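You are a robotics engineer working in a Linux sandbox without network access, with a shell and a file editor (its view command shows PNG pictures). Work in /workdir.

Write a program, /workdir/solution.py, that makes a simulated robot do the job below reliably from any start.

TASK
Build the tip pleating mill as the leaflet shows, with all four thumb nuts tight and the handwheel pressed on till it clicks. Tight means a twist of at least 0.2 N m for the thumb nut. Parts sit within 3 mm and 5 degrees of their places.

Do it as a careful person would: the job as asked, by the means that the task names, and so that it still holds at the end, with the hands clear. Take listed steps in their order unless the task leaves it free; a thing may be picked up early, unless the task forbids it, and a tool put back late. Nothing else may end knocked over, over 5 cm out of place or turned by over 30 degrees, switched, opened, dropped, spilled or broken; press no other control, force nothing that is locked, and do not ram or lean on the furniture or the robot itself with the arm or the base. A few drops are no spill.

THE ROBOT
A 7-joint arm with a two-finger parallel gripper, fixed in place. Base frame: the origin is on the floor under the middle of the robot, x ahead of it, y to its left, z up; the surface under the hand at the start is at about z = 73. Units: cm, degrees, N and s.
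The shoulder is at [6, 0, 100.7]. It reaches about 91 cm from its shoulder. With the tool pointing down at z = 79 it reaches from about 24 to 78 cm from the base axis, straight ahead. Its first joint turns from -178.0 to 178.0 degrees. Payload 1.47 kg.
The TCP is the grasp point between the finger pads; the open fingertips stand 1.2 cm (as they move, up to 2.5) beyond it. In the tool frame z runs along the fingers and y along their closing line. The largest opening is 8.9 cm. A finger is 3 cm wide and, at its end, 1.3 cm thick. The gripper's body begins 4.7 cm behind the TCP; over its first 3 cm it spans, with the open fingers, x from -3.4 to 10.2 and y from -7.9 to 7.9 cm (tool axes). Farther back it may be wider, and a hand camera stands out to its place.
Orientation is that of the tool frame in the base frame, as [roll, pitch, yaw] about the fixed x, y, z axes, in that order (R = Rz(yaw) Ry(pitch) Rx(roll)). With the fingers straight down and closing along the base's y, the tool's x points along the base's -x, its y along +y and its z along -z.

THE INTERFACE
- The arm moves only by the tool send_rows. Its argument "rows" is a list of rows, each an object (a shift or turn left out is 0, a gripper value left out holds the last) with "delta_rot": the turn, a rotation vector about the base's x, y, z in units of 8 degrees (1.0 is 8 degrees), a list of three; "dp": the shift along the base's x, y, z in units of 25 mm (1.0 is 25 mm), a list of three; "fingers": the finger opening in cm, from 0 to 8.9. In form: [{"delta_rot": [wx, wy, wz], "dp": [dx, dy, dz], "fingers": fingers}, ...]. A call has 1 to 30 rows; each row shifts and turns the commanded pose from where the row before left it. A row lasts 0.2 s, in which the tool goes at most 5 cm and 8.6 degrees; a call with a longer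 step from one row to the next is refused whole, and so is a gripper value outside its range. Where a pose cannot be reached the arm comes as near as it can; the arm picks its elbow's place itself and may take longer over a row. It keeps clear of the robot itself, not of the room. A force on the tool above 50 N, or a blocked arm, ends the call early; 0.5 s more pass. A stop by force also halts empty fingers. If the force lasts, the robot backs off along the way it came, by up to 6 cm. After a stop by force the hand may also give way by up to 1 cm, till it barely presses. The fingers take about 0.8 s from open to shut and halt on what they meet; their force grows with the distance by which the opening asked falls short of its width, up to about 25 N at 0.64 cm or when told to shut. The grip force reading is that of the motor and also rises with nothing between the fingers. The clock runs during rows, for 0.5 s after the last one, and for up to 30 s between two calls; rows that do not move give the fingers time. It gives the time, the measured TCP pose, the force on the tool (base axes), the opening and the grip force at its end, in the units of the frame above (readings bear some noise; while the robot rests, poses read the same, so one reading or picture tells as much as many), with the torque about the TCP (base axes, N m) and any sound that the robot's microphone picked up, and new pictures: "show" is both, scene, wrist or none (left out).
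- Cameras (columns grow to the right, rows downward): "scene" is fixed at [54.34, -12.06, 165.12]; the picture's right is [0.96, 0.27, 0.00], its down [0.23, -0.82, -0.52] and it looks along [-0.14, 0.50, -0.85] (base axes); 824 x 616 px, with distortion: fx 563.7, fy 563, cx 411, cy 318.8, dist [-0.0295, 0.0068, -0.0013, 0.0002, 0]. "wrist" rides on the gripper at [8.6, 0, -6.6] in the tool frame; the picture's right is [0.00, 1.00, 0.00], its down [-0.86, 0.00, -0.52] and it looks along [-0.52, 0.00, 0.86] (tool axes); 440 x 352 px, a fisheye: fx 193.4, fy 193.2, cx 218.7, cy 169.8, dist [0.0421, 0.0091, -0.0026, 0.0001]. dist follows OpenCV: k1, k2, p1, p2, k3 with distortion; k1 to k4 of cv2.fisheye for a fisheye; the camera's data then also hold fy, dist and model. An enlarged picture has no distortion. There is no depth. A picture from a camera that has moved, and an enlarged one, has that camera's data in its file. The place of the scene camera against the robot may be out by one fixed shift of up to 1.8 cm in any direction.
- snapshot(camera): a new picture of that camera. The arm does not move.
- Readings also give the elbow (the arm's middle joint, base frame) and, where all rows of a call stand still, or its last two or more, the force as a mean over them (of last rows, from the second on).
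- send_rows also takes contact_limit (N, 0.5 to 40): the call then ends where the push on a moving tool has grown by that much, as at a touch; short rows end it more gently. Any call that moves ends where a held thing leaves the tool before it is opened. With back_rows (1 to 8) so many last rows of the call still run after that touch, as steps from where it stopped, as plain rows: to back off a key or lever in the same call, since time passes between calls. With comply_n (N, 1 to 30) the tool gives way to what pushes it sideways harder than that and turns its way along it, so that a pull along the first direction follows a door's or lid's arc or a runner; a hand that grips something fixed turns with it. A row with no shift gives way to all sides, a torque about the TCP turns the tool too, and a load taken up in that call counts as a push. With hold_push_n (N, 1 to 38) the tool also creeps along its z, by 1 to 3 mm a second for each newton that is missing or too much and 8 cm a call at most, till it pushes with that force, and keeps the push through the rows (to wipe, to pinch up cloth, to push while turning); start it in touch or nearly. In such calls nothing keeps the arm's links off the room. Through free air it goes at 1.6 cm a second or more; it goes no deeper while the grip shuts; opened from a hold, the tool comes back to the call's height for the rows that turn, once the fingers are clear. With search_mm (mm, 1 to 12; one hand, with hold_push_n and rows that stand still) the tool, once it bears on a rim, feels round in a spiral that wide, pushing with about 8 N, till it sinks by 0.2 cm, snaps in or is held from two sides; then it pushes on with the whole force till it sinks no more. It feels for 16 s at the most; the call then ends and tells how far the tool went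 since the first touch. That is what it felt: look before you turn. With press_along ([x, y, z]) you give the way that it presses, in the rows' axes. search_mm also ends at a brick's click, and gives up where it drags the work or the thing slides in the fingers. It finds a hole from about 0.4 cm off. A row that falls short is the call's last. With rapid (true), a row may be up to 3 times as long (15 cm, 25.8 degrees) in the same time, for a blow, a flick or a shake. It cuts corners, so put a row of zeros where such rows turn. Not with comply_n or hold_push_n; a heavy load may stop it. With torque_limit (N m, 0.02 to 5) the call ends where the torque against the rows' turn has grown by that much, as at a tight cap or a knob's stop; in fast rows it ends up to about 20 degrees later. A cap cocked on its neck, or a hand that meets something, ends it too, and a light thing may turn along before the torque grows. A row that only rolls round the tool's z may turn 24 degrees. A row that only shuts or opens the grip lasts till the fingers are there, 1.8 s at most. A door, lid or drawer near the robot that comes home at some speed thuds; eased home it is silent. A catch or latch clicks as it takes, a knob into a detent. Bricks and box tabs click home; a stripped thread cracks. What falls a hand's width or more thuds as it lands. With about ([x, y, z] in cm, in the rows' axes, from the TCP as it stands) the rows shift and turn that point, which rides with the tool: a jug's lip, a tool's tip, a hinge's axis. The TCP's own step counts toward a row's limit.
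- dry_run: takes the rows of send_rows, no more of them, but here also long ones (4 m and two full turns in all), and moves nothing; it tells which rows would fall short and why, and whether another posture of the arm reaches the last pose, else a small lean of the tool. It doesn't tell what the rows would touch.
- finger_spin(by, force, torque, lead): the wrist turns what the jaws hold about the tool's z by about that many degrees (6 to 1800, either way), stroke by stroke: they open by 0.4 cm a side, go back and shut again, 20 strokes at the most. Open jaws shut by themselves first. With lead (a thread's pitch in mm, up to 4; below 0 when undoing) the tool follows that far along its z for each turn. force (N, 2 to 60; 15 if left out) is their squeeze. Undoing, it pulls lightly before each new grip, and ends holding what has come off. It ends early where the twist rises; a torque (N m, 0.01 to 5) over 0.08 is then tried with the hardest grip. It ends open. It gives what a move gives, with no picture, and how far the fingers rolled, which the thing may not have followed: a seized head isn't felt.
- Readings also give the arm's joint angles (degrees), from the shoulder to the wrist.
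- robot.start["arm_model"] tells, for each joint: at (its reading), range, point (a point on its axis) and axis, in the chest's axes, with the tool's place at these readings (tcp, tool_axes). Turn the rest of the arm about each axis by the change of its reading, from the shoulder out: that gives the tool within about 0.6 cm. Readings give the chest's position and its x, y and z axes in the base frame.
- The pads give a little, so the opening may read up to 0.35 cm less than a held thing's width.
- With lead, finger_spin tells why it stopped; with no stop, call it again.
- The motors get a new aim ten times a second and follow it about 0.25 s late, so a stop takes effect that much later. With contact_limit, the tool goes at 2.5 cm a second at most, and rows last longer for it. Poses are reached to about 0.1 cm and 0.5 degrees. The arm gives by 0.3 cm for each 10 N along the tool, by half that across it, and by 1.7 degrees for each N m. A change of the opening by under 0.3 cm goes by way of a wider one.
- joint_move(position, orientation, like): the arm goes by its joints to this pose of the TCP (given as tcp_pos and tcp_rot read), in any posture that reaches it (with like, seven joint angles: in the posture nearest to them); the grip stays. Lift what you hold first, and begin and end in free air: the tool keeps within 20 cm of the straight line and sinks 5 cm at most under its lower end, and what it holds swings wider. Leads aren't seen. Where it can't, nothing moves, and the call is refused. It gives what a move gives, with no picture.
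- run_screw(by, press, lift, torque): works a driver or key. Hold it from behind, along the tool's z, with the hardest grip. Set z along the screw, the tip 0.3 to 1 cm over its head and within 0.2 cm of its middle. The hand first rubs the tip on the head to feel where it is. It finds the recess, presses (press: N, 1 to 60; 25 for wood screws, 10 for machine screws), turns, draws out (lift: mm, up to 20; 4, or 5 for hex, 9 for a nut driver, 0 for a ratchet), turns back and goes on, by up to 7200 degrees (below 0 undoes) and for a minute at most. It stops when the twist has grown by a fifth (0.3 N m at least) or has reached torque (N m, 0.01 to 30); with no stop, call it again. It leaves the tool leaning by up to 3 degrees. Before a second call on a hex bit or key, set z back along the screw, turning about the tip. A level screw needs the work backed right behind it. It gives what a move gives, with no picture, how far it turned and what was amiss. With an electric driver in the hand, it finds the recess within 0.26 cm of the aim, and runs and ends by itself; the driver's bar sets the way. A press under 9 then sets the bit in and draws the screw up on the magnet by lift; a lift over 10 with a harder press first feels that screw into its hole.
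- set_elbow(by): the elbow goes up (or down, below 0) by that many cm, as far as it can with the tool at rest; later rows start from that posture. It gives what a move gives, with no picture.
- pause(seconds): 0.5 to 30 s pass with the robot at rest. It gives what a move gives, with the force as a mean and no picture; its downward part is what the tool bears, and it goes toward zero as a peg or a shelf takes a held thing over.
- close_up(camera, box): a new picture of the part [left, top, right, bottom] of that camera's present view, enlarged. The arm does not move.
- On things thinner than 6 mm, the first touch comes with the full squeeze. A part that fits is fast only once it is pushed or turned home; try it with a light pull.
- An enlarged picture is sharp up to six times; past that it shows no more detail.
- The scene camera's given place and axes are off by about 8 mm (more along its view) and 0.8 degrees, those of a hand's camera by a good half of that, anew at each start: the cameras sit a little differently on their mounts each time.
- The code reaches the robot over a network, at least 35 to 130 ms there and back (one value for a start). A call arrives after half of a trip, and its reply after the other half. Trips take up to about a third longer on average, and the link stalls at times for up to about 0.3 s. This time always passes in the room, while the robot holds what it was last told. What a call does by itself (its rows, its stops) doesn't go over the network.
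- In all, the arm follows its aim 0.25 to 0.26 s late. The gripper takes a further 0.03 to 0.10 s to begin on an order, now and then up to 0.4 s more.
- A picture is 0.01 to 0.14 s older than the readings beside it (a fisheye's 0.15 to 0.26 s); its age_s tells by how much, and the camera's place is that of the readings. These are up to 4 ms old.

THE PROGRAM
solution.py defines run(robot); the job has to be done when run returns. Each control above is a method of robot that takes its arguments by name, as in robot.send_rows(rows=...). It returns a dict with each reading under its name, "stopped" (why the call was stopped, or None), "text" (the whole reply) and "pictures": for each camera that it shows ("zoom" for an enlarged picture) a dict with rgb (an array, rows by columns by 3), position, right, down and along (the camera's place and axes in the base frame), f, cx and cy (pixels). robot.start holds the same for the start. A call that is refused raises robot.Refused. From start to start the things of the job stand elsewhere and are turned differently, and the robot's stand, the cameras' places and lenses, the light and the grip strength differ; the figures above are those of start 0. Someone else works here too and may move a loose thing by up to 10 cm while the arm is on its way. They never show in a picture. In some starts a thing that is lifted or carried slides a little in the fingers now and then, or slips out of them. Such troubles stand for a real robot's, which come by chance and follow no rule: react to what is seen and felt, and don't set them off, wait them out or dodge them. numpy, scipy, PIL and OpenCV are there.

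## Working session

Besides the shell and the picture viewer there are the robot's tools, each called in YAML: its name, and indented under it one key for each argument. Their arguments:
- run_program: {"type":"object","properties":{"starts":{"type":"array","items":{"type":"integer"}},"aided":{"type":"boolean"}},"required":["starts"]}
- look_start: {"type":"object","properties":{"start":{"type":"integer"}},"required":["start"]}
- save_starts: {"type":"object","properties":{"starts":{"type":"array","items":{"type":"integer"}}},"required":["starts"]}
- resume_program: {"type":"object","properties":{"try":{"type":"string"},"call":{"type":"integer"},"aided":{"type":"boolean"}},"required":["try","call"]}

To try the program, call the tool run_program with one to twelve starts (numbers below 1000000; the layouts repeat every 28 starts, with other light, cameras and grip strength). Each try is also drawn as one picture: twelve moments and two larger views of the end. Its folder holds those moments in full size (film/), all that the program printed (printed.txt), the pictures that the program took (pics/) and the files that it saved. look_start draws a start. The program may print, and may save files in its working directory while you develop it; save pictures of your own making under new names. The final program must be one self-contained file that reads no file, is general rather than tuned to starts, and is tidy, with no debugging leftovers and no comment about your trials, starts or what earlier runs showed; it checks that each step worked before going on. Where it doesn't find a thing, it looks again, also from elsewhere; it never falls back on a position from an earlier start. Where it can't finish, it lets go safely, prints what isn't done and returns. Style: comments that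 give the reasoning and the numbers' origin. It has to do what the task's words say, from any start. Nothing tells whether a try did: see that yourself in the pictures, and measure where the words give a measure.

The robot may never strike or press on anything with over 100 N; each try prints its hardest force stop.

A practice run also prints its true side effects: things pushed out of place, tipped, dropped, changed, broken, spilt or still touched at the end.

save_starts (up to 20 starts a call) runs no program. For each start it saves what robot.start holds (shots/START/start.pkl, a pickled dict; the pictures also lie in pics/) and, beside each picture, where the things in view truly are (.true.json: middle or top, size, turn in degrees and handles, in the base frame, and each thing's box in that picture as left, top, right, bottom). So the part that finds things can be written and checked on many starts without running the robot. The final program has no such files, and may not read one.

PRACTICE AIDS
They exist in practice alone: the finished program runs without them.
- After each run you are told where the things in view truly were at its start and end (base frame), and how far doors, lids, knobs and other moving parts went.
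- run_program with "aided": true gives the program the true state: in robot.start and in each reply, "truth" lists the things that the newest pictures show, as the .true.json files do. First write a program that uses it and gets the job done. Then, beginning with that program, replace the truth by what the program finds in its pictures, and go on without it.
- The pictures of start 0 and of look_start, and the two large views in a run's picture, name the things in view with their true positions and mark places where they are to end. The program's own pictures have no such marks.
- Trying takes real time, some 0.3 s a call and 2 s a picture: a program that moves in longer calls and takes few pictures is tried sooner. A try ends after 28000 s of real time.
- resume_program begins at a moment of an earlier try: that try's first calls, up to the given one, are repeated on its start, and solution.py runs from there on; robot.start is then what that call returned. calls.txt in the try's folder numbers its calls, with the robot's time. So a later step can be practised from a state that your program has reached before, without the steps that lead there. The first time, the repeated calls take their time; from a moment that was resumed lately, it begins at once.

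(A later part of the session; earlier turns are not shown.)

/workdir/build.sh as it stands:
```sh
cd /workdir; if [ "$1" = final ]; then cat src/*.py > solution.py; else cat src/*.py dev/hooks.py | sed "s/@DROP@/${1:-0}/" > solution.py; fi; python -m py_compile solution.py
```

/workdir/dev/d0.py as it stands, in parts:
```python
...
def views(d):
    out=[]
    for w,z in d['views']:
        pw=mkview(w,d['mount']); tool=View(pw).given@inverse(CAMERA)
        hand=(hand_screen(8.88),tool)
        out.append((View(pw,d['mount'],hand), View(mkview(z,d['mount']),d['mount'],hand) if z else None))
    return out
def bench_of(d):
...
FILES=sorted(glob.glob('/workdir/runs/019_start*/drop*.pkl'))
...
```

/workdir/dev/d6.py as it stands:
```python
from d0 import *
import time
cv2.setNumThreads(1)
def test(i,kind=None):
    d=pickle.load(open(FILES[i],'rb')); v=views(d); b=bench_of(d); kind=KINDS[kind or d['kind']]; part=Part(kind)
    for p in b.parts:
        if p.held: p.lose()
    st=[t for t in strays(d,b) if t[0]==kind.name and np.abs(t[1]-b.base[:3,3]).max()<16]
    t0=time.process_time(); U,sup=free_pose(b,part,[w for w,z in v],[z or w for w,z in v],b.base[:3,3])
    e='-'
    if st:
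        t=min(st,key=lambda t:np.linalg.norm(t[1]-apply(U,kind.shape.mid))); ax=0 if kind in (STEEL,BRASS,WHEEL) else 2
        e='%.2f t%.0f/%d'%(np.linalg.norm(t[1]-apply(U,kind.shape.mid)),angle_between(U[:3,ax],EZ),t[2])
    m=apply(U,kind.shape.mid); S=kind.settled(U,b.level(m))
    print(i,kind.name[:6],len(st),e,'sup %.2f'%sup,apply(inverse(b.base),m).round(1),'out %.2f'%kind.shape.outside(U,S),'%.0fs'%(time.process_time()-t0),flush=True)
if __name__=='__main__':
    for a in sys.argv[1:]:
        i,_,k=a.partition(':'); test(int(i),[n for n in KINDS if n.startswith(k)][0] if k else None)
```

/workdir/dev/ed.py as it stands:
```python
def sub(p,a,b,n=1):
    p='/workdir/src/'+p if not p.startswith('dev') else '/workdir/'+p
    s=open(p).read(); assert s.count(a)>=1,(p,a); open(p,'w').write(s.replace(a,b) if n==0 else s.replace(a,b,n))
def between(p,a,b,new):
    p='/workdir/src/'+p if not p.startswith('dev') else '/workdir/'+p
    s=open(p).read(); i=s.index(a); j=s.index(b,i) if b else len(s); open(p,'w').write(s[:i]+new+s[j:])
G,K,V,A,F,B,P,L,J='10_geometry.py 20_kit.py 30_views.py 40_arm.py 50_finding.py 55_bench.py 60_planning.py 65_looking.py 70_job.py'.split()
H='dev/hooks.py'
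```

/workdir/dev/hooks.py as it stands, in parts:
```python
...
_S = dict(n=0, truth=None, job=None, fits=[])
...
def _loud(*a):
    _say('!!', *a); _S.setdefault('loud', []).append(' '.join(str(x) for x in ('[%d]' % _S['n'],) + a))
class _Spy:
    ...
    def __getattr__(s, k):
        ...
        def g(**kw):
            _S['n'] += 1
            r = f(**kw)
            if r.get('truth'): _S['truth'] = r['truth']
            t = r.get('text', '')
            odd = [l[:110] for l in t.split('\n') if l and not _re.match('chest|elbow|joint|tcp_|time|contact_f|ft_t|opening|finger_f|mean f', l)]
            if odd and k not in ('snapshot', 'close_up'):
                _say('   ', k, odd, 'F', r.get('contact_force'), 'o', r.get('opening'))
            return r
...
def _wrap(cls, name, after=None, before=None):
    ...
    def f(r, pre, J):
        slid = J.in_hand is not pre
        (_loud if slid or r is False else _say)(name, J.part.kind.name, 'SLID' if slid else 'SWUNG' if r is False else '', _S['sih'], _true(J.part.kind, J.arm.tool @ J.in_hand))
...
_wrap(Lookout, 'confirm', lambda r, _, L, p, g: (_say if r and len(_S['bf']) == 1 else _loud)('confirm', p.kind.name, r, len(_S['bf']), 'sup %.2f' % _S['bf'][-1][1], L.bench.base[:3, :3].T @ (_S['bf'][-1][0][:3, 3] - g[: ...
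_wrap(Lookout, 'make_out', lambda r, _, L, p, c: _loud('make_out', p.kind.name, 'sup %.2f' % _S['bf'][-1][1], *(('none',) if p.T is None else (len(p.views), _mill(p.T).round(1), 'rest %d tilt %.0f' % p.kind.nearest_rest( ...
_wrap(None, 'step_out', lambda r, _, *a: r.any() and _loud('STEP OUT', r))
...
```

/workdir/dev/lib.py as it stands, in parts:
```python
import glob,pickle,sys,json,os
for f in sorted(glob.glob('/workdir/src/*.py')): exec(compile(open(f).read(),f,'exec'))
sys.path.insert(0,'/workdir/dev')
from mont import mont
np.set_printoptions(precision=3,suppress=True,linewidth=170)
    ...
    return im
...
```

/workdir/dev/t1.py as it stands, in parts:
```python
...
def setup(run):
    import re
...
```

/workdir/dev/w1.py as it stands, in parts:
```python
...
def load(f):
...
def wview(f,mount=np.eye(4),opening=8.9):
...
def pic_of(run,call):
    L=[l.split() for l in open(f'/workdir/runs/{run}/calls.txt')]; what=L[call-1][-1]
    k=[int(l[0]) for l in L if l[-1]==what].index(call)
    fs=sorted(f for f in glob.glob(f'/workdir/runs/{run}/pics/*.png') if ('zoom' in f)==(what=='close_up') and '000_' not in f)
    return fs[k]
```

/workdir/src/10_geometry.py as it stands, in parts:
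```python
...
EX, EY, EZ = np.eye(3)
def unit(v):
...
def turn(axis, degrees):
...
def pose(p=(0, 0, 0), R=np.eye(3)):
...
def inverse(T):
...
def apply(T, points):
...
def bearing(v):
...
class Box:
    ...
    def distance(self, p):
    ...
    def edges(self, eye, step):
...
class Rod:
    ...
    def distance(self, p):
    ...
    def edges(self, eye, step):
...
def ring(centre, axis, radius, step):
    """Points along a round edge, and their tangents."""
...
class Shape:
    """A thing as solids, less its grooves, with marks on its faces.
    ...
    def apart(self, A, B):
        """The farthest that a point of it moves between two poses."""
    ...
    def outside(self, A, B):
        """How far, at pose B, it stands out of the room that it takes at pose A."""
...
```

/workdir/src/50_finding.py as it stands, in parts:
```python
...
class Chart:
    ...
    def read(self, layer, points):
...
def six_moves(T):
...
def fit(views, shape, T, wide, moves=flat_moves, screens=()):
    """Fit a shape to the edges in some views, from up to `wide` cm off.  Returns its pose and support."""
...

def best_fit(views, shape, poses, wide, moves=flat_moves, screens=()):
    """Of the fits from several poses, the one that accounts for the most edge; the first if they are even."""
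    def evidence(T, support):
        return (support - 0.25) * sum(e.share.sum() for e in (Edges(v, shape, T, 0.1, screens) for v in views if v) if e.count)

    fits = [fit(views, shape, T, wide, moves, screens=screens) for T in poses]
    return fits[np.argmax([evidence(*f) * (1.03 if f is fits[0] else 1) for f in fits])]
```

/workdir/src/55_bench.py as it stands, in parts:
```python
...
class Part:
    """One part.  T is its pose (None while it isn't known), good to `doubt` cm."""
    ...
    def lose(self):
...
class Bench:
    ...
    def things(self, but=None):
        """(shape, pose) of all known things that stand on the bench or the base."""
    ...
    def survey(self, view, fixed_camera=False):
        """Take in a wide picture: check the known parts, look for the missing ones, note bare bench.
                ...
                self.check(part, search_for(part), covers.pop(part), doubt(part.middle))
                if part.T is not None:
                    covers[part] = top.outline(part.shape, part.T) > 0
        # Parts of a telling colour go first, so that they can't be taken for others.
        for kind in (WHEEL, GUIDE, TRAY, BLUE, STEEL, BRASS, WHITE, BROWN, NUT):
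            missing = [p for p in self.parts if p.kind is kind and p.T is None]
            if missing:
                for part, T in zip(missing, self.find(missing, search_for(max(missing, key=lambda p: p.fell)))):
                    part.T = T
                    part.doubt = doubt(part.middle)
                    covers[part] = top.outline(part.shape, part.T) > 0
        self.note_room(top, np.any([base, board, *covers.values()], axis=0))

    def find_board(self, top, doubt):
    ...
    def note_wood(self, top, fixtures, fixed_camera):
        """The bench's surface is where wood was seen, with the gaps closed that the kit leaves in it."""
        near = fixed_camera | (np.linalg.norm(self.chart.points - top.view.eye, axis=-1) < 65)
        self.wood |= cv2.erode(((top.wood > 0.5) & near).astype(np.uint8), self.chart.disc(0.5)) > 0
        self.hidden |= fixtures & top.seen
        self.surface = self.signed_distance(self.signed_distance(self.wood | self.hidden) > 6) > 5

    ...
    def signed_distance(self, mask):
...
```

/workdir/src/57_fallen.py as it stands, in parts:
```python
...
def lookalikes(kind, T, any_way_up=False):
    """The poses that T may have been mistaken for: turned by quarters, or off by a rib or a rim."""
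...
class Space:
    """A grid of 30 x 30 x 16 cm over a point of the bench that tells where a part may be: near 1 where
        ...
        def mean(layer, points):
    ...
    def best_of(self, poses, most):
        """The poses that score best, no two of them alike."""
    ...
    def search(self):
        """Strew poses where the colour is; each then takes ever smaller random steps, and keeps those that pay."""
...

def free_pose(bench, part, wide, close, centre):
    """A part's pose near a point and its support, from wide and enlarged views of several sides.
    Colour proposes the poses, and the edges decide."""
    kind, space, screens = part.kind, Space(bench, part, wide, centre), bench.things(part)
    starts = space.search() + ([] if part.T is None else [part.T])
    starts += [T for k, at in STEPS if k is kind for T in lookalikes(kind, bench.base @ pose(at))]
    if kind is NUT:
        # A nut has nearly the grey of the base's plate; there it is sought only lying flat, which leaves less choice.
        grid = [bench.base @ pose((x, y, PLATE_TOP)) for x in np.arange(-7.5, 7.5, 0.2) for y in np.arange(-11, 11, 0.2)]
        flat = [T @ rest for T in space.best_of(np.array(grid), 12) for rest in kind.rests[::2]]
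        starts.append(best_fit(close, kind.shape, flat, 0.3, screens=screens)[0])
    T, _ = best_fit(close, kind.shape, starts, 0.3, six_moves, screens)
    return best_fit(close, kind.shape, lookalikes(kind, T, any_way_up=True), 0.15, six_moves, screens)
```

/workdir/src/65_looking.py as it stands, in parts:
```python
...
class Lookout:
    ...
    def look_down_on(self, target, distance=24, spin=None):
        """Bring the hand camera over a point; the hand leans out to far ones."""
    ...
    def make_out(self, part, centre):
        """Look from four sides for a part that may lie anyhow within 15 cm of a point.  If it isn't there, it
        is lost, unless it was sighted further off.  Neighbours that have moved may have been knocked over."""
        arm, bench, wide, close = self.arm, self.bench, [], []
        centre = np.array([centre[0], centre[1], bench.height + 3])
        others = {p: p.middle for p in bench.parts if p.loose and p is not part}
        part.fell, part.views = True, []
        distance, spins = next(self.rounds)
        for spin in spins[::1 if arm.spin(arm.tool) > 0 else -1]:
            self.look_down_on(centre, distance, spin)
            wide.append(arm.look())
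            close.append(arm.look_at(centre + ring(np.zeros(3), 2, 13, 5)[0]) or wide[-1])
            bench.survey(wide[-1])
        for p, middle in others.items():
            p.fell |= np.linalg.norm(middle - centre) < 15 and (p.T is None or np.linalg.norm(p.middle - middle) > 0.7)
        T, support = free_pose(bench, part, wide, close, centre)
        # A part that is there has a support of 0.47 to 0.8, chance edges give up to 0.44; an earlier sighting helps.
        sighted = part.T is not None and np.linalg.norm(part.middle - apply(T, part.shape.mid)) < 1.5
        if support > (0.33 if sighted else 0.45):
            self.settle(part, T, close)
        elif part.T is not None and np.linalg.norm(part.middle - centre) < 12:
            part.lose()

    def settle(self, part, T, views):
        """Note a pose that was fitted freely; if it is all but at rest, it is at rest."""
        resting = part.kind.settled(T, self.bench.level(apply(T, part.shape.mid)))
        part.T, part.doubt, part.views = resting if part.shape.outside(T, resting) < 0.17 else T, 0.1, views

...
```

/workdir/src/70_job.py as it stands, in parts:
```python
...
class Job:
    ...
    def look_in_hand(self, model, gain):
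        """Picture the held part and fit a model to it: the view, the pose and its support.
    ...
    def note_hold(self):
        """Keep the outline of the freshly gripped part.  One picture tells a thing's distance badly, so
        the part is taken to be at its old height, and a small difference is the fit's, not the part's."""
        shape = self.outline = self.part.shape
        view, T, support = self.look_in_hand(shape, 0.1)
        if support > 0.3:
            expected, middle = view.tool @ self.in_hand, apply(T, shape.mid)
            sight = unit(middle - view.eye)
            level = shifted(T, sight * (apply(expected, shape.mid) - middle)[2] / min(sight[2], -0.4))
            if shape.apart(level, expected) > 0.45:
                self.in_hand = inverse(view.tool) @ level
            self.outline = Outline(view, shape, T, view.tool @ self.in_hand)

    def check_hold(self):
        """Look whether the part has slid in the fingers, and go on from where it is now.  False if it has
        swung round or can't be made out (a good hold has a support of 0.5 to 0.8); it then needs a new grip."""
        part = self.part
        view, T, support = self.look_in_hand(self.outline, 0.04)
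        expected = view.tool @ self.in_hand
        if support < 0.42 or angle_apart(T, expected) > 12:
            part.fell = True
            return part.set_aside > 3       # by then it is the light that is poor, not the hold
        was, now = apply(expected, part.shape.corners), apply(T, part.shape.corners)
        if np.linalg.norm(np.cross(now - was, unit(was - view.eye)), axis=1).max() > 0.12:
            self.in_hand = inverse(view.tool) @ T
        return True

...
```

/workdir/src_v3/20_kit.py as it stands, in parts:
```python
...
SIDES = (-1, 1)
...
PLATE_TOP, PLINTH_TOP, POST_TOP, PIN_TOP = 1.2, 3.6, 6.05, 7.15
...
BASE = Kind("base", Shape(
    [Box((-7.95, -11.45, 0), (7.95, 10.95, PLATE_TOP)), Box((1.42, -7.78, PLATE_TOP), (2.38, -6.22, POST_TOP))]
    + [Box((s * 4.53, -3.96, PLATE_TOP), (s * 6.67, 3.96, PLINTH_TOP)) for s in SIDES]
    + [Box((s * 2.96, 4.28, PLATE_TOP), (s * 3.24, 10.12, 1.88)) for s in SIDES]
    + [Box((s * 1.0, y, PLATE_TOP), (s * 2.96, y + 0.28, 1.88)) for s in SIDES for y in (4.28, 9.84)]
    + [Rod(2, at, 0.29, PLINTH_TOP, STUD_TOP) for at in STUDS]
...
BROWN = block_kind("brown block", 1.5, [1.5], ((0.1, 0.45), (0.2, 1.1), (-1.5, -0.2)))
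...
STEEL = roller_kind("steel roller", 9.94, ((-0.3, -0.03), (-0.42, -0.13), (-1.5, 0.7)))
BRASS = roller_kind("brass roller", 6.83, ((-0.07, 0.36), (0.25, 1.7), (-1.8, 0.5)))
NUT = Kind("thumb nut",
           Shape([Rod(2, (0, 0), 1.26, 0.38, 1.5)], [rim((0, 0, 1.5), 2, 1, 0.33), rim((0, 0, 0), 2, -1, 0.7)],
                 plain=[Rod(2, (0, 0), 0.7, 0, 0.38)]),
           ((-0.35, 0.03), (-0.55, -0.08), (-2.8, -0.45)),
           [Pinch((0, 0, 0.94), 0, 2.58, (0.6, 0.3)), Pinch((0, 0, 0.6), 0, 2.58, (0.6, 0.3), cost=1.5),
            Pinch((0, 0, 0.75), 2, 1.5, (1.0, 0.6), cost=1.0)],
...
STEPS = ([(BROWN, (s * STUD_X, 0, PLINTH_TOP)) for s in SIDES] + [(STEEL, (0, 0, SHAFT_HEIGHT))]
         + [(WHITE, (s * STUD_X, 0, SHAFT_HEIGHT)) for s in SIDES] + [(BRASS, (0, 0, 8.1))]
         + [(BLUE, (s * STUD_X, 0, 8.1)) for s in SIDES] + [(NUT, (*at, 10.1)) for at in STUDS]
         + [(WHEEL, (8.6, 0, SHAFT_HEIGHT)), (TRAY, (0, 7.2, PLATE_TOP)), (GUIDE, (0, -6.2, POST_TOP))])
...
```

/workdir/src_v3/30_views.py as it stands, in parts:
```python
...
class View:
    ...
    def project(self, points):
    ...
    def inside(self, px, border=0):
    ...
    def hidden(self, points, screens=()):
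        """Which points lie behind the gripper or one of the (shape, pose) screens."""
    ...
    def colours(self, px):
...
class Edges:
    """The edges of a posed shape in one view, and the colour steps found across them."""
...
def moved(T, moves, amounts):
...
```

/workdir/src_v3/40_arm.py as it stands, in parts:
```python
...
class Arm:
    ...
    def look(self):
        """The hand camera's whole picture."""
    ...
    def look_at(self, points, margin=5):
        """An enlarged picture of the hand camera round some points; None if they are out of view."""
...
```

View /workdir/pics/m.png

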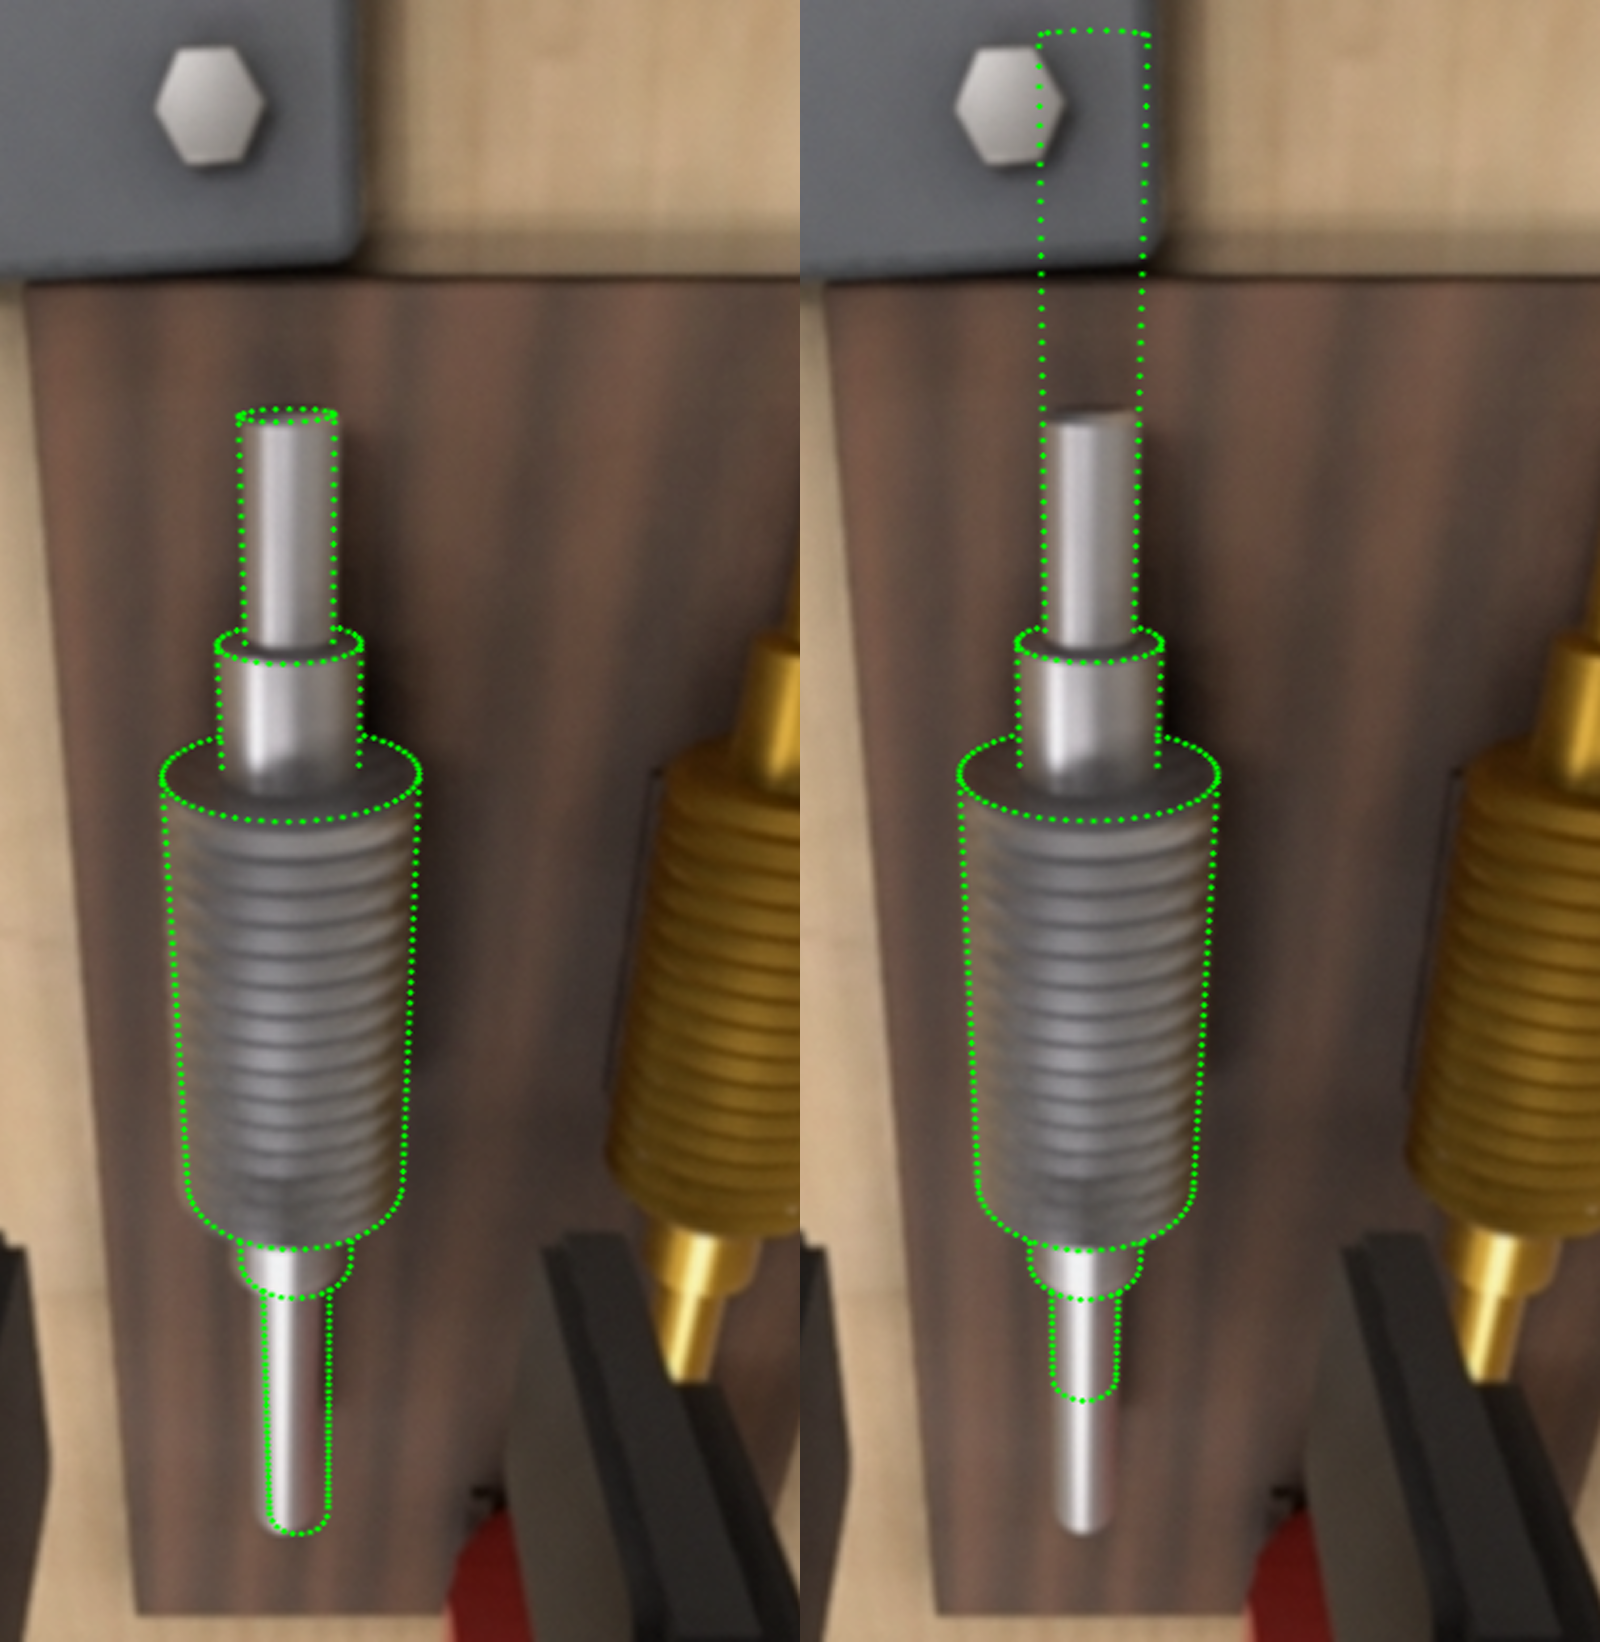

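```bash
cd /workdir; ls runs/022_start56/ runs/022_start56/pics | head -30; cat > dev/t8.py <<'EOF'
from t1 import *
import re
def end_step(views,T,side,screens=()):
    """How much the look of the shaft changes where the short end would stop."""
    steps=[]
    for view in views:
        across=unit(np.cross(T[:3,0],T[:3,3]-view.eye))
        x=side*np.array([5.5,5.8,6.1,6.4,7.7,8.1,8.5,8.9])
        p=T[:3,3]+x[:,None,None]*T[:3,0]+np.linspace(-0.35,0.35,9)[:,None]*across
        px=view.project(p)
        ok=(view.inside(px,2)&~view.hidden((p+0.6*unit(view.eye-p)).reshape(-1,3),[*screens,(Shape(STEEL.shape.solids[:2]),T)]).reshape(p.shape[:2])).all(1)
        if ok[:4].any() and ok[4:].any():
            c=np.log(view.colours(px)+20)
            steps.append(np.abs(c[:4][ok[:4]].mean(0)-c[4:][ok[4:]].mean(0)).mean())
    return np.mean(steps) if steps else np.nan
if __name__=='__main__':
  for run in sorted(os.listdir('runs')):
    if run[:3] not in ('017','020','021','022','016') or not os.path.exists(f'runs/{run}/log.txt'): continue
    L=open(f'runs/{run}/log.txt').read().split('\n')
    try: base,mount=setup(run)
    except Exception: continue
    o=''
    for i,l in enumerate(L):
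        if 'examine steel roller True' in l and 'plan steel' in L[i+1]:
            n=int(l[1:].split()[0]); p=[float(x) for x in re.findall(r'-?\d+\.\d*',L[i+1].split('[')[2].split(']')[0])]
            v=wview(pic_of(run,n),mount,4.25)
            m=np.array([float(x) for x in re.findall(r'-?\d+\.\d*',l.split('true-est')[1].split(']')[0])])
            fits=[fit([v],BRASS.shape,base@pose(p,turn(EZ,a)),0.3,free_height_moves) for a in range(-88,92,4)] if abs(p[0])>1 else [fit([v],BRASS.shape,base@pose(p),0.3,free_height_moves)]
            T,s=max(fits,key=lambda f:f[1])
            o+=' ex(%.0f) %.2f %.2f s%.2f;'%(bearing((inverse(base)@T)[:3,0]),end_step([v],T,1),end_step([v],T,-1),s)
        if 'confirm steel roller True 1' in l:
            n=int(l[1:].split()[0]); v=wview(pic_of(run,n),mount,3.75); T=base@pose((0,0,5.1))
            scr=[(BASE.shape,base)]+[(BROWN.shape,base@pose((s*5.6,0,3.6))) for s in SIDES]
            o+=' co %.2f %.2f;'%(end_step([v],T,1,scr),end_step([v],T,-1,scr))
    print(run,o,flush=True)
EOF
python dev/t8.py
```

```text
runs/022_start56/:
calls.txt
film
film.png
log.txt
pics
printed.txt
solution.py

runs/022_start56/pics:
000_scene.json
000_scene.png
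000_wrist.json
000_wrist.png
002_wrist.json
002_wrist.png
003_zoom.json
003_zoom.png
006_wrist.json
006_wrist.png
007_zoom.json
007_zoom.png
010_wrist.json
010_wrist.png
011_zoom.json
011_zoom.png
013_wrist.json
013_wrist.png
014_zoom.json
014_zoom.png
016_start1  ex(4) 0.09 0.42 s0.52; ex(5) 0.08 0.67 s0.49; co 0.10 0.18;
016_start2  ex(1) 0.04 0.34 s0.60;
016_start4 
016_start6  ex(-2) 0.05 0.21 s0.60; co 0.06 0.32;
016_start7  ex(-4) 0.03 0.14 s0.63; co 0.07 0.17;
016_start9 
017_start1  ex(4) 0.09 0.41 s0.55; co 0.08 0.20;
017_start10 
017_start12  ex(-0) 0.03 0.13 s0.56; co 0.11 0.33;
017_start13  ex(2) 0.06 0.29 s0.48; co 0.12 0.21;
017_start14  ex(-0) 0.04 0.34 s0.62; co 0.05 0.19;
017_start2  ex(1) 0.04 0.37 s0.60; co 0.10 0.27;
017_start4  ex(-3) 0.04 0.26 s0.56; co 0.04 0.28;
017_start6 
017_start7  ex(-4) 0.04 0.14 s0.62; co 0.07 0.19;
017_start9  ex(-11) 0.03 0.62 s0.61; co 0.04 0.25;
020_start10  ex(8) 0.05 0.17 s0.53; co 0.16 0.10;
020_start13  ex(2) 0.05 0.28 s0.49; co 0.12 0.22;
020_start16  ex(3) 0.03 0.26 s0.52; co 0.12 0.26;
020_start18  ex(-6) 0.06 0.25 s0.67; co 0.07 0.19;
020_start19  ex(1) 0.04 0.20 s0.58; co 0.04 0.29;
020_start32  ex(-3) 0.05 0.21 s0.61; co 0.07 0.16;
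020_start36  ex(4) 0.04 0.23 s0.57; co 0.10 0.31;
020_start37  ex(-11) 0.03 0.70 s0.56; ex(0) 0.21 0.13 s0.52; co 0.11 0.28;
020_start6  ex(-2) 0.04 0.23 s0.60; co 0.05 0.31;
020_start7  ex(-4) 0.04 0.14 s0.62; co 0.07 0.18;
021_start13 
021_start18 
021_start32 
021_start36 
021_start6 
021_start7 
022_start56  ex(-3) 0.02 0.76 s0.52; ex(0) 0.24 0.14 s0.46; co 0.13 0.56;
022_start57  ex(4) 0.07 0.11 s0.61; ex(6) 0.03 0.22 s0.64; co 0.08 0.32;
022_start58  ex(0) 0.05 0.53 s0.63; co 0.06 0.15;
022_start59  ex(16) 0.06 0.76 s0.44; ex(9) 0.02 0.38 s0.58; co 0.05 0.29;
022_start60  ex(-3) 0.05 0.36 s0.60; co 0.09 0.29;
022_start61  ex(-5) 0.06 0.62 s0.54; co 0.07 0.31;
```

```bash
cd /workdir; cat > dev/t9.py <<'EOF'
from t8 import *
def ev(v,T,scr):
    T,s=fit([v],STEEL.shape,T,0.2,free_height_moves,scr); return (s-.25)*Edges(v,STEEL.shape,T,0.1,scr).share.sum()
for run in sorted(os.listdir('runs')):
    if run[:3] not in ('017','020','022','016') or not os.path.exists(f'runs/{run}/log.txt'): continue
    L=open(f'runs/{run}/log.txt').read().split('\n')
    try: base,mount=setup(run)
    except Exception: continue
    o=''
    scr=[(BASE.shape,base)]+[(BROWN.shape,base@pose((s*5.6,0,3.6))) for s in SIDES]
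    for i,l in enumerate(L):
        if 'confirm steel roller True 1' in l:
            n=int(l[1:].split()[0]); v=wview(pic_of(run,n),mount,3.75); T=base@pose((0,0,5.1))
            print(run[1:],'%.1f %.2f'%(ev(v,T,scr)-ev(v,T@pose(R=turn(EZ,180)),scr),np.log((end_step([v],T,-1,scr)+.02)/(end_step([v],T,1,scr)+.02))),end=' | ')
EOF
python dev/t9.py
```

```text
16_start1 12.4 0.49 | 16_start6 12.4 1.46 | 16_start7 11.2 0.81 | 17_start1 11.6 0.73 | 17_start12 10.5 1.00 | 17_start13 7.6 0.47 | 17_start14 16.6 1.11 | 17_start2 11.6 0.88 | 17_start4 9.8 1.67 | 17_start7 12.7 0.79 | 17_start9 11.8 1.48 | 20_start10 9.7 -0.45 | 20_start13 8.0 0.51 | 20_start16 6.3 0.71 | 20_start18 13.6 0.89 | 20_start19 9.9 1.65 | 20_start32 14.6 0.70 | 20_start36 8.0 1.04 | 20_start37 11.2 0.84 | 20_start6 13.3 1.51 | 20_start7 11.9 0.76 | 22_start56 9.7 1.36 | 22_start57 15.8 1.26 | 22_start58 17.3 0.76 | 22_start59 11.0 1.46 | 22_start60 13.7 1.04 | 22_start61 14.4 1.28 | 
```

```bash
cd /workdir; cat > /tmp/e.py <<'EOF'
exec(open('/workdir/dev/ed.py').read())
between(F,"def best_fit(",None,'''def long_end_hint(view, T, screens):
    """Above 0 if the steel roller's long end is where the pose T has it: there the shaft looks the same
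    before and beyond the place where the short end stops.  Its edges are too faint to tell, beside its glints."""
    steps, across = [], unit(np.cross(T[:3, 0], T[:3, 3] - view.eye))
    for side in SIDES:
        along = side * np.array([[5.5, 5.8, 6.1, 6.4], [7.7, 8.1, 8.5, 8.9]])
        p = T[:3, 3] + along.reshape(-1, 1, 1) * T[:3, 0] + np.linspace(-0.35, 0.35, 9)[:, None] * across
        px, skin = view.project(p), (p + 0.6 * unit(view.eye - p)).reshape(-1, 3)
        seen = view.inside(px, 2) & ~view.hidden(skin, [*screens, (STEEL.shape, T)]).reshape(8, 9)
        seen, colours = seen.all(1).reshape(2, 4), np.log(view.colours(px) + 20).reshape(2, 4, -1)
        if not seen.any(1).all():
            return 0.0
        steps.append(np.abs(colours[0, seen[0]].mean(0) - colours[1, seen[1]].mean(0)).mean() + 0.02)
    return np.log(steps[0] / steps[1])


def edge_length(views, shape, T, screens=()):
    """How much edge the views show of a posed shape, in points 0.3 cm apart."""
    return sum(e.share.sum() for e in (Edges(v, shape, T, 0.1, screens) for v in views if v) if e.count)


def best_fit(views, shape, poses, wide, moves=flat_moves, screens=()):
    """Of the fits from several poses, the one that accounts for the most edge; the first if they are even."""
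    def evidence(T, support):
        hint = sum(long_end_hint(v, T, screens) for v in views if v) if shape is STEEL.shape else 0
        return (support - 0.25) * edge_length(views, shape, T, screens) + 5 * hint

    fits = [fit(views, shape, T, wide, moves, screens) for T in poses]
    return fits[np.argmax([evidence(*f) * (1.03 if f is fits[0] else 1) for f in fits])]
''')
sub(B,"self.surface = self.signed_distance(self.signed_distance(self.wood | self.hidden) > 6) > 5",
"""# The dark of the front edge looks like a nut, so the surface ends a little short of it.
        self.surface = self.signed_distance(self.signed_distance(self.wood | self.hidden) > 6) > 7 - 2 * self.behind""")
sub(J,'''        if support > 0.3:
            expected, middle''','''        if support > 0.4:       # else something stands in the way
            expected, middle''')
sub(J,"if shape.apart(level, expected) > 0.45:","if support > 0.55 and shape.apart(level, expected) > 0.45:")
sub(J,"self.look_in_hand(self.outline, 0.04)","self.look_in_hand(self.outline, 0.1 if self.outline is part.shape else 0.04)")
sub(J,"if support < 0.42 or angle","if support < 0.38 or angle")
EOF
python /tmp/e.py; cat > dev/d7.py <<'EOF'
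from t1 import *
import time
cv2.setNumThreads(1)
def mk(run,call,nplaced,extra=()):
    base,mount=setup(run)
    L=[l.split() for l in open(f'runs/{run}/calls.txt')]
    cs=[c for c in range(call,call-16,-1) if L[c-1][-1]=='close_up'][:4][::-1]
    wide=[wview(pic_of(run,c-1),mount,8.88) for c in cs]; close=[wview(pic_of(run,c),mount,8.88) for c in cs]
    b=Bench(base,np.array([6,0,100.7]))
    for k,(p,(kind,at)) in enumerate(zip(b.parts,STEPS)):
        if k<nplaced: p.T=base@pose(at)@pose(EZ*0.55*(kind is NUT)); p.placed=True
    for w in wide: b.survey(w)
    return b,wide,close
def report(b,part,wide,close,centre):
    T,s=free_pose(b,part,wide,close,centre); scr=b.things(part); sh=part.shape
    pts=apply(T,sh.skin(0.3)); depth=np.min([x.distance(apply(inverse(U),pts)) for x,U in scr],axis=0)
    print(part.kind.name,apply(inverse(b.base),T[:3,3]).round(1),'sup %.2f vis %.2f sunk %.2f gap %.2f'%(s,edge_length(close,sh,T,scr)/max(edge_length(close,sh,T),1),(depth<-0.2).mean(),min(depth.min(),pts[:,2].min()-73)),flush=True)
if __name__=='__main__':
    for run,call,n,k,c in (('022_start59',389,10,10,(4,-20)),('022_start59',404,10,10,(5.7,-3.6)),('022_start59',419,10,10,(8.4,1.7)),('022_start59',454,10,10,(0,0)),('022_start56',75,2,2,(0,0)),('022_start56',94,2,2,(0,0)),('022_start57',166,7,7,(5.6,0))):
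        b,w,cl=mk(run,call,n); b.parts[k].lose(); report(b,b.parts[k],w,cl,apply(b.base,(*c,3)))
EOF
cat > dev/d8.py <<'EOF'
from d0 import *
from d7 import report
cv2.setNumThreads(1)
for i in (1,5,7,11,12,16,21,25,29,31,34,37,3,18,33):
    d=pickle.load(open(FILES[i],'rb')); v=views(d); b=bench_of(d)
    for p in b.parts:
        if p.held: p.lose()
    print(i,end=' '); report(b,Part(KINDS[d['kind']]),[w for w,z in v],[z or w for w,z in v],b.base[:3,3])
EOF
(python dev/d7.py > /tmp/a.txt 2>&1 & python dev/d8.py > /tmp/b.txt 2>&1; wait); cat /tmp/a.txt /tmp/b.txt
```

```text
thumb nut [ 5.5 -2.3  9.8] sup 0.61 vis 1.00 sunk 0.19 gap -0.85
thumb nut [8.4 2.4 3.8] sup 0.46 vis 0.37 sunk 0.00 gap 0.13
thumb nut [ 5.6  2.8 10.7] sup 0.62 vis 0.84 sunk 0.09 gap -0.24
thumb nut [ 5.6  2.8 10.7] sup 0.62 vis 0.20 sunk 0.09 gap -0.23
steel roller [0.1 0.1 5.1] sup 0.44 vis 0.90 sunk 0.02 gap -0.58
steel roller [0.1 0.1 5.1] sup 0.46 vis 0.91 sunk 0.02 gap -0.58
blue block [5.6 0.  8.1] sup 0.71 vis 0.63 sunk 0.02 gap -0.44
1 steel roller [-10.4  -6.9   2.1] sup 0.58 vis 0.96 sunk 0.00 gap -0.11
5 steel roller [0.3 1.8 4. ] sup 0.21 vis 0.76 sunk 0.04 gap -0.73
7 thumb nut [ 4.6 -7.1  2.6] sup 0.53 vis 0.84 sunk 0.00 gap -0.13
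11 blue block [ 1.4 -1.   2. ] sup 0.76 vis 0.83 sunk 0.00 gap -0.11
12 white block [3.3 0.7 5.1] sup 0.71 vis 1.00 sunk 0.00 gap -0.03
16 thumb nut [-1.3 -3.9  0.8] sup 0.29 vis 0.55 sunk 0.43 gap -0.60
21 blue block [-2.3 -1.   6.3] sup 0.75 vis 0.99 sunk 0.00 gap -0.17
25 blue block [-17.5   1.1   1.9] sup 0.78 vis 1.00 sunk 0.00 gap -0.08
29 thumb nut [  1.7 -19.9   0.6] sup 0.26 vis 1.00 sunk 0.00 gap -0.56
31 feed guide [-2.4 -4.5  5.9] sup 0.55 vis 0.83 sunk 0.00 gap -0.04
34 thumb nut [ -2.4 -18.3   2.8] sup 0.17 vis 0.80 sunk 0.01 gap -0.32
37 feed guide [ 4.8 -7.3  4. ] sup 0.67 vis 0.88 sunk 0.00 gap -0.00
3 thumb nut [-12.6  -6.7   3.8] sup 0.39 vis 0.99 sunk 0.00 gap 1.51
18 thumb nut [4.4 5.3 3. ] sup 0.25 vis 0.98 sunk 0.00 gap -0.05
33 thumb nut [ -2.6 -19.4   1.7] sup 0.18 vis 0.90 sunk 0.00 gap 0.16
```

```bash
cd /workdir; cat > /tmp/e.py <<'EOF'
exec(open('/workdir/dev/ed.py').read())
D='57_fallen.py'
between(D,"def free_pose(",None,'''def can_lie(bench, part, T):
    """A part is neither within another one, nor afloat."""
    middle, skin = apply(T, part.shape.mid), apply(T, part.shape.skin(0.3))
    others = [p for p in bench.parts if p.T is not None and p is not part]
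    gaps = [shape.distance(apply(inverse(U), skin)).min() for shape, U in bench.things(part)]
    return (all(p.shape.distance(apply(inverse(p.T), middle)) > 0.2 for p in others)
            and min(skin[:, 2].min() - bench.height, *gaps) < 0.5)


def free_pose(bench, part, wide, close, centre, sightings):
    """A part's pose near a point and its support, from wide and enlarged views of several sides.
    Colour proposes the poses, and the edges decide."""
    kind, shape, screens = part.kind, part.shape, bench.things(part)
    space = Space(bench, part, wide, centre)
    starts = space.search() + sightings
    starts += [T for k, at in STEPS if k is kind for T in lookalikes(kind, bench.base @ pose(at))]
    if kind is NUT:
        # A nut has nearly the grey of the base's plate; there it is sought only lying flat, which leaves less choice.
        grid = itertools.product(np.arange(-7.5, 7.5, 0.2), np.arange(-11, 11, 0.2), [PLATE_TOP])
        flat = space.best_of(np.array([bench.base @ pose(at) for at in grid]), 12)
        starts.append(best_fit(close, shape, [T @ rest for T in flat for rest in kind.rests[::2]], 0.3, screens=screens)[0])
    T, _ = best_fit(close, shape, [T for T in starts if can_lie(bench, part, T)] or starts, 0.3, six_moves, screens)
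    T, support = best_fit(close, shape, lookalikes(kind, T, any_way_up=True), 0.15, six_moves, screens)
    # A few edges fit anywhere, so the support counts in full only where a good third of them is in view.
    whole = sum(len(shape.edges(apply(inverse(T), view.eye), 0.3)[0]) for view in close)
    return T, support * min(edge_length(close, shape, T, screens) / (0.35 * whole), 1) * can_lie(bench, part, T)
''')
between(L,"        part.fell, part.views = True, []","    def settle(",'''        part.fell, part.views, sightings = True, [], [part.T]
        distance, spins = next(self.rounds)
        for spin in spins[::1 if arm.spin(arm.tool) > 0 else -1]:
            self.look_down_on(centre, distance, spin)
            wide.append(arm.look())
            close.append(arm.look_at(ring(centre, 2, 13, 5)[0]) or wide[-1])
            bench.survey(wide[-1])
            sightings.append(part.T)
        for p, middle in others.items():
            p.fell |= np.linalg.norm(middle - centre) < 15 and (p.T is None or np.linalg.norm(p.middle - middle) > 0.7)
        sightings = [T for T in sightings if T is not None]
        T, support = free_pose(bench, part, wide, close, centre, sightings)
        # A part that is there has a support of 0.44 to 0.8, chance edges give up to 0.4; a sighting there helps.
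        sighted = any(part.shape.outside(U, T) < 1 for U in sightings)
        if support > (0.33 if sighted else 0.42):
            self.settle(part, T, close)
        elif part.T is not None and np.linalg.norm(part.middle - centre) < 12:
            part.lose()

''')
sub(L,'''        part.lose()
        self.make_out(part, goal[:3, 3])
''','''        part.T = T
        if support < 0.35:
            part.lose()
        self.make_out(part, goal[:3, 3])
''')
sub(H,"_wrap(Lookout, 'make_out', lambda r, _, L, p, c: _loud('make_out', p.kind.name, 'sup %.2f' % _S['bf'][-1][1],","_wrap(None, 'free_pose', lambda r, *a: _S.update(fp=r[1]))\n_wrap(Lookout, 'make_out', lambda r, _, L, p, c: _loud('make_out', p.kind.name, 'sup %.2f/%.2f' % (_S['bf'][-1][1], _S['fp']),")
sub('dev/d7.py',"free_pose(b,part,wide,close,centre)","free_pose(b,part,wide,close,centre,[])")
sub('dev/d6.py',"b.base[:3,3])\n    e=","b.base[:3,3],[])\n    e=")
EOF
python /tmp/e.py; (python dev/d7.py > /tmp/a.txt 2>&1; cd dev;  python d6.py 3 4 9 13 15 18 19 33 >> /tmp/a.txt ) & (cd dev; python d6.py 1 5 7 11 12 16 21 24 25 26 28 29 31 34 37 > /tmp/b.txt 2>&1); wait; cat /tmp/a.txt /tmp/b.txt
```

```text
thumb nut [ 5.5 -2.3  9.8] sup 0.00 vis 1.00 sunk 0.19 gap -0.85
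thumb nut [8.4 2.4 3.8] sup 0.37 vis 0.37 sunk 0.00 gap 0.13
thumb nut [7.1 1.7 1.7] sup 0.19 vis 0.21 sunk 0.29 gap -0.82
thumb nut [5.8 1.4 2.1] sup 0.08 vis 0.08 sunk 0.62 gap -0.94
steel roller [0.1 0.1 5.1] sup 0.44 vis 0.90 sunk 0.02 gap -0.58
steel roller [0.1 0.1 5.1] sup 0.46 vis 0.91 sunk 0.02 gap -0.58
blue block [5.6 0.  8.1] sup 0.71 vis 0.63 sunk 0.02 gap -0.44
3 thumb  0 - sup 0.36 [-7.8 -6.1  2.4] out 0.39 20s
4 catch  0 - sup 0.36 [0.  7.1 1.8] out 1.22 11s
9 brass  0 - sup 0.00 [-4.9  0.4  4.5] out 4.19 10s
13 feed g 0 - sup 0.21 [12.6 12.8  4.3] out 4.72 15s
15 brass  0 - sup 0.15 [-3.8 20.9  6.5] out 7.21 12s
18 thumb  0 - sup 0.24 [4.3 5.4 3.6] out 1.90 19s
19 brass  0 - sup 0.29 [-0.2 -0.   8. ] out 5.55 11s
33 thumb  0 - sup 0.03 [-3.8  0.9  0.3] out 2.15 20s
1 steel  1 0.11 t76/76 sup 0.58 [-8.9 -6.8  2.4] out 2.87 21s
5 steel  1 0.44 t91/92 sup 0.31 [ 1.6 -0.1  5. ] out 2.41 19s
7 thumb  1 0.07 t178/180 sup 0.53 [ 4.6 -7.1  1.9] out 0.13 20s
11 blue b 1 0.10 t89/90 sup 0.76 [ 0.7 -1.8  2. ] out 0.11 16s
12 white  1 0.06 t158/23 sup 0.71 [2.9 0.3 3.7] out 1.94 15s
16 thumb  1 0.14 t178/180 sup 0.47 [-0.2 -3.2  2. ] out 0.11 20s
21 blue b 2 0.14 t6/6 sup 0.75 [-2.3 -1.1  7.3] out 5.50 16s
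24 thumb  1 5.58 t94/180 sup 0.29 [-3.5  2.6  3.1] out 0.70 20s
25 blue b 2 0.15 t180/180 sup 0.78 [-17.5   1.1   0.9] out 0.08 15s
26 thumb  2 0.16 t90/90 sup 0.57 [-9.6  5.2  1.4] out 0.15 19s
28 thumb  1 0.41 t155/90 sup 0.24 [3.  1.  2.2] out 0.67 18s
29 thumb  2 0.05 t3/0 sup 0.54 [-4.6 -6.6  1.9] out 0.10 20s
31 feed g 1 0.11 t69/69 sup 0.55 [-2.9 -3.7  6.2] out 5.93 17s
34 thumb  1 0.06 t1/0 sup 0.61 [ 2.8 -4.9  1.9] out 0.06 20s
37 feed g 1 0.07 t98/98 sup 0.67 [ 5.8 -7.   3.9] out 2.00 17s
```

```bash
cd /workdir; cat > /tmp/e.py <<'EOF'
exec(open('/workdir/dev/ed.py').read())
D='57_fallen.py'
sub(D,'''    T, support = best_fit(close, shape, lookalikes''','''    nudges = space.rng.normal(size=(20, 6)) * np.repeat([0.3, 0.4 / shape.size], 3)      # out of a near miss
    T, _ = best_fit(close, shape, [T] + [moved(T, six_moves(T), by) for by in nudges], 0.2, six_moves, screens)
    T, support = best_fit(close, shape, lookalikes''')
EOF
python /tmp/e.py; (python dev/d7.py > /tmp/a.txt 2>&1; cd dev;  python d6.py 3 4 18 19 33 >> /tmp/a.txt ) & (cd dev; python d6.py 1 5 7 16 24 26 28 29 31 34 37 > /tmp/b.txt 2>&1); wait; cat /tmp/a.txt /tmp/b.txt
```

```text
thumb nut [ 6.3 -3.9 10.5] sup 0.23 vis 0.83 sunk 0.05 gap -0.50
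thumb nut [8.4 2.4 3.8] sup 0.37 vis 0.37 sunk 0.00 gap 0.13
thumb nut [6.2 1.  1.6] sup 0.11 vis 0.14 sunk 0.34 gap -0.60
thumb nut [6.2 1.9 2.1] sup 0.14 vis 0.18 sunk 0.25 gap -0.52
steel roller [0.1 0.1 5.1] sup 0.44 vis 0.91 sunk 0.02 gap -0.57
steel roller [0.1 0.1 5.1] sup 0.46 vis 0.91 sunk 0.02 gap -0.58
blue block [5.6 0.  8.1] sup 0.71 vis 0.63 sunk 0.02 gap -0.44
3 thumb  0 - sup 0.39 [-7.7 -6.6  2.8] out 0.59 23s
4 catch  0 - sup 0.36 [0.  7.1 1.8] out 1.22 15s
18 thumb  0 - sup 0.00 [4.3 5.3 4.4] out 2.00 23s
19 brass  0 - sup 0.29 [-0.2 -0.   8. ] out 5.52 16s
33 thumb  0 - sup 0.03 [-3.5  0.9  0. ] out 2.11 21s
1 steel  1 0.11 t76/76 sup 0.58 [-8.9 -6.8  2.4] out 2.87 26s
5 steel  1 0.08 t93/92 sup 0.54 [ 1.6 -0.5  5.4] out 3.03 24s
7 thumb  1 0.07 t178/180 sup 0.53 [ 4.6 -7.1  1.9] out 0.13 24s
16 thumb  1 0.17 t171/180 sup 0.47 [-0.1 -3.2  2.1] out 0.30 23s
24 thumb  1 5.58 t94/180 sup 0.29 [-3.5  2.6  3.1] out 0.70 23s
26 thumb  2 0.22 t89/90 sup 0.57 [-9.6  5.2  1.5] out 0.22 22s
28 thumb  1 0.69 t157/90 sup 0.28 [3.5 1.5 2. ] out 0.47 22s
29 thumb  2 0.05 t3/0 sup 0.54 [-4.6 -6.6  1.9] out 0.10 23s
31 feed g 1 0.11 t69/69 sup 0.55 [-2.9 -3.7  6.2] out 5.93 23s
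34 thumb  1 0.07 t1/0 sup 0.61 [ 2.8 -4.9  1.9] out 0.06 24s
37 feed g 1 0.07 t98/98 sup 0.67 [ 5.8 -7.   3.9] out 2.00 21s
```

```bash
cd /workdir && sh build.sh && wc -l src/*.py solution.py && ls runs | tail -15
```

```text
   234 src/10_geometry.py
   176 src/20_kit.py
   168 src/30_views.py
   180 src/40_arm.py
   217 src/50_finding.py
   211 src/55_bench.py
   141 src/57_fallen.py
   220 src/60_planning.py
   219 src/65_looking.py
   338 src/70_job.py
  2233 solution.py
  4337 total
020_start37
020_start6
020_start7
021_start13
021_start18
021_start32
021_start36
021_start6
021_start7
022_start56
022_start57
022_start58
022_start59
022_start60
022_start61
```

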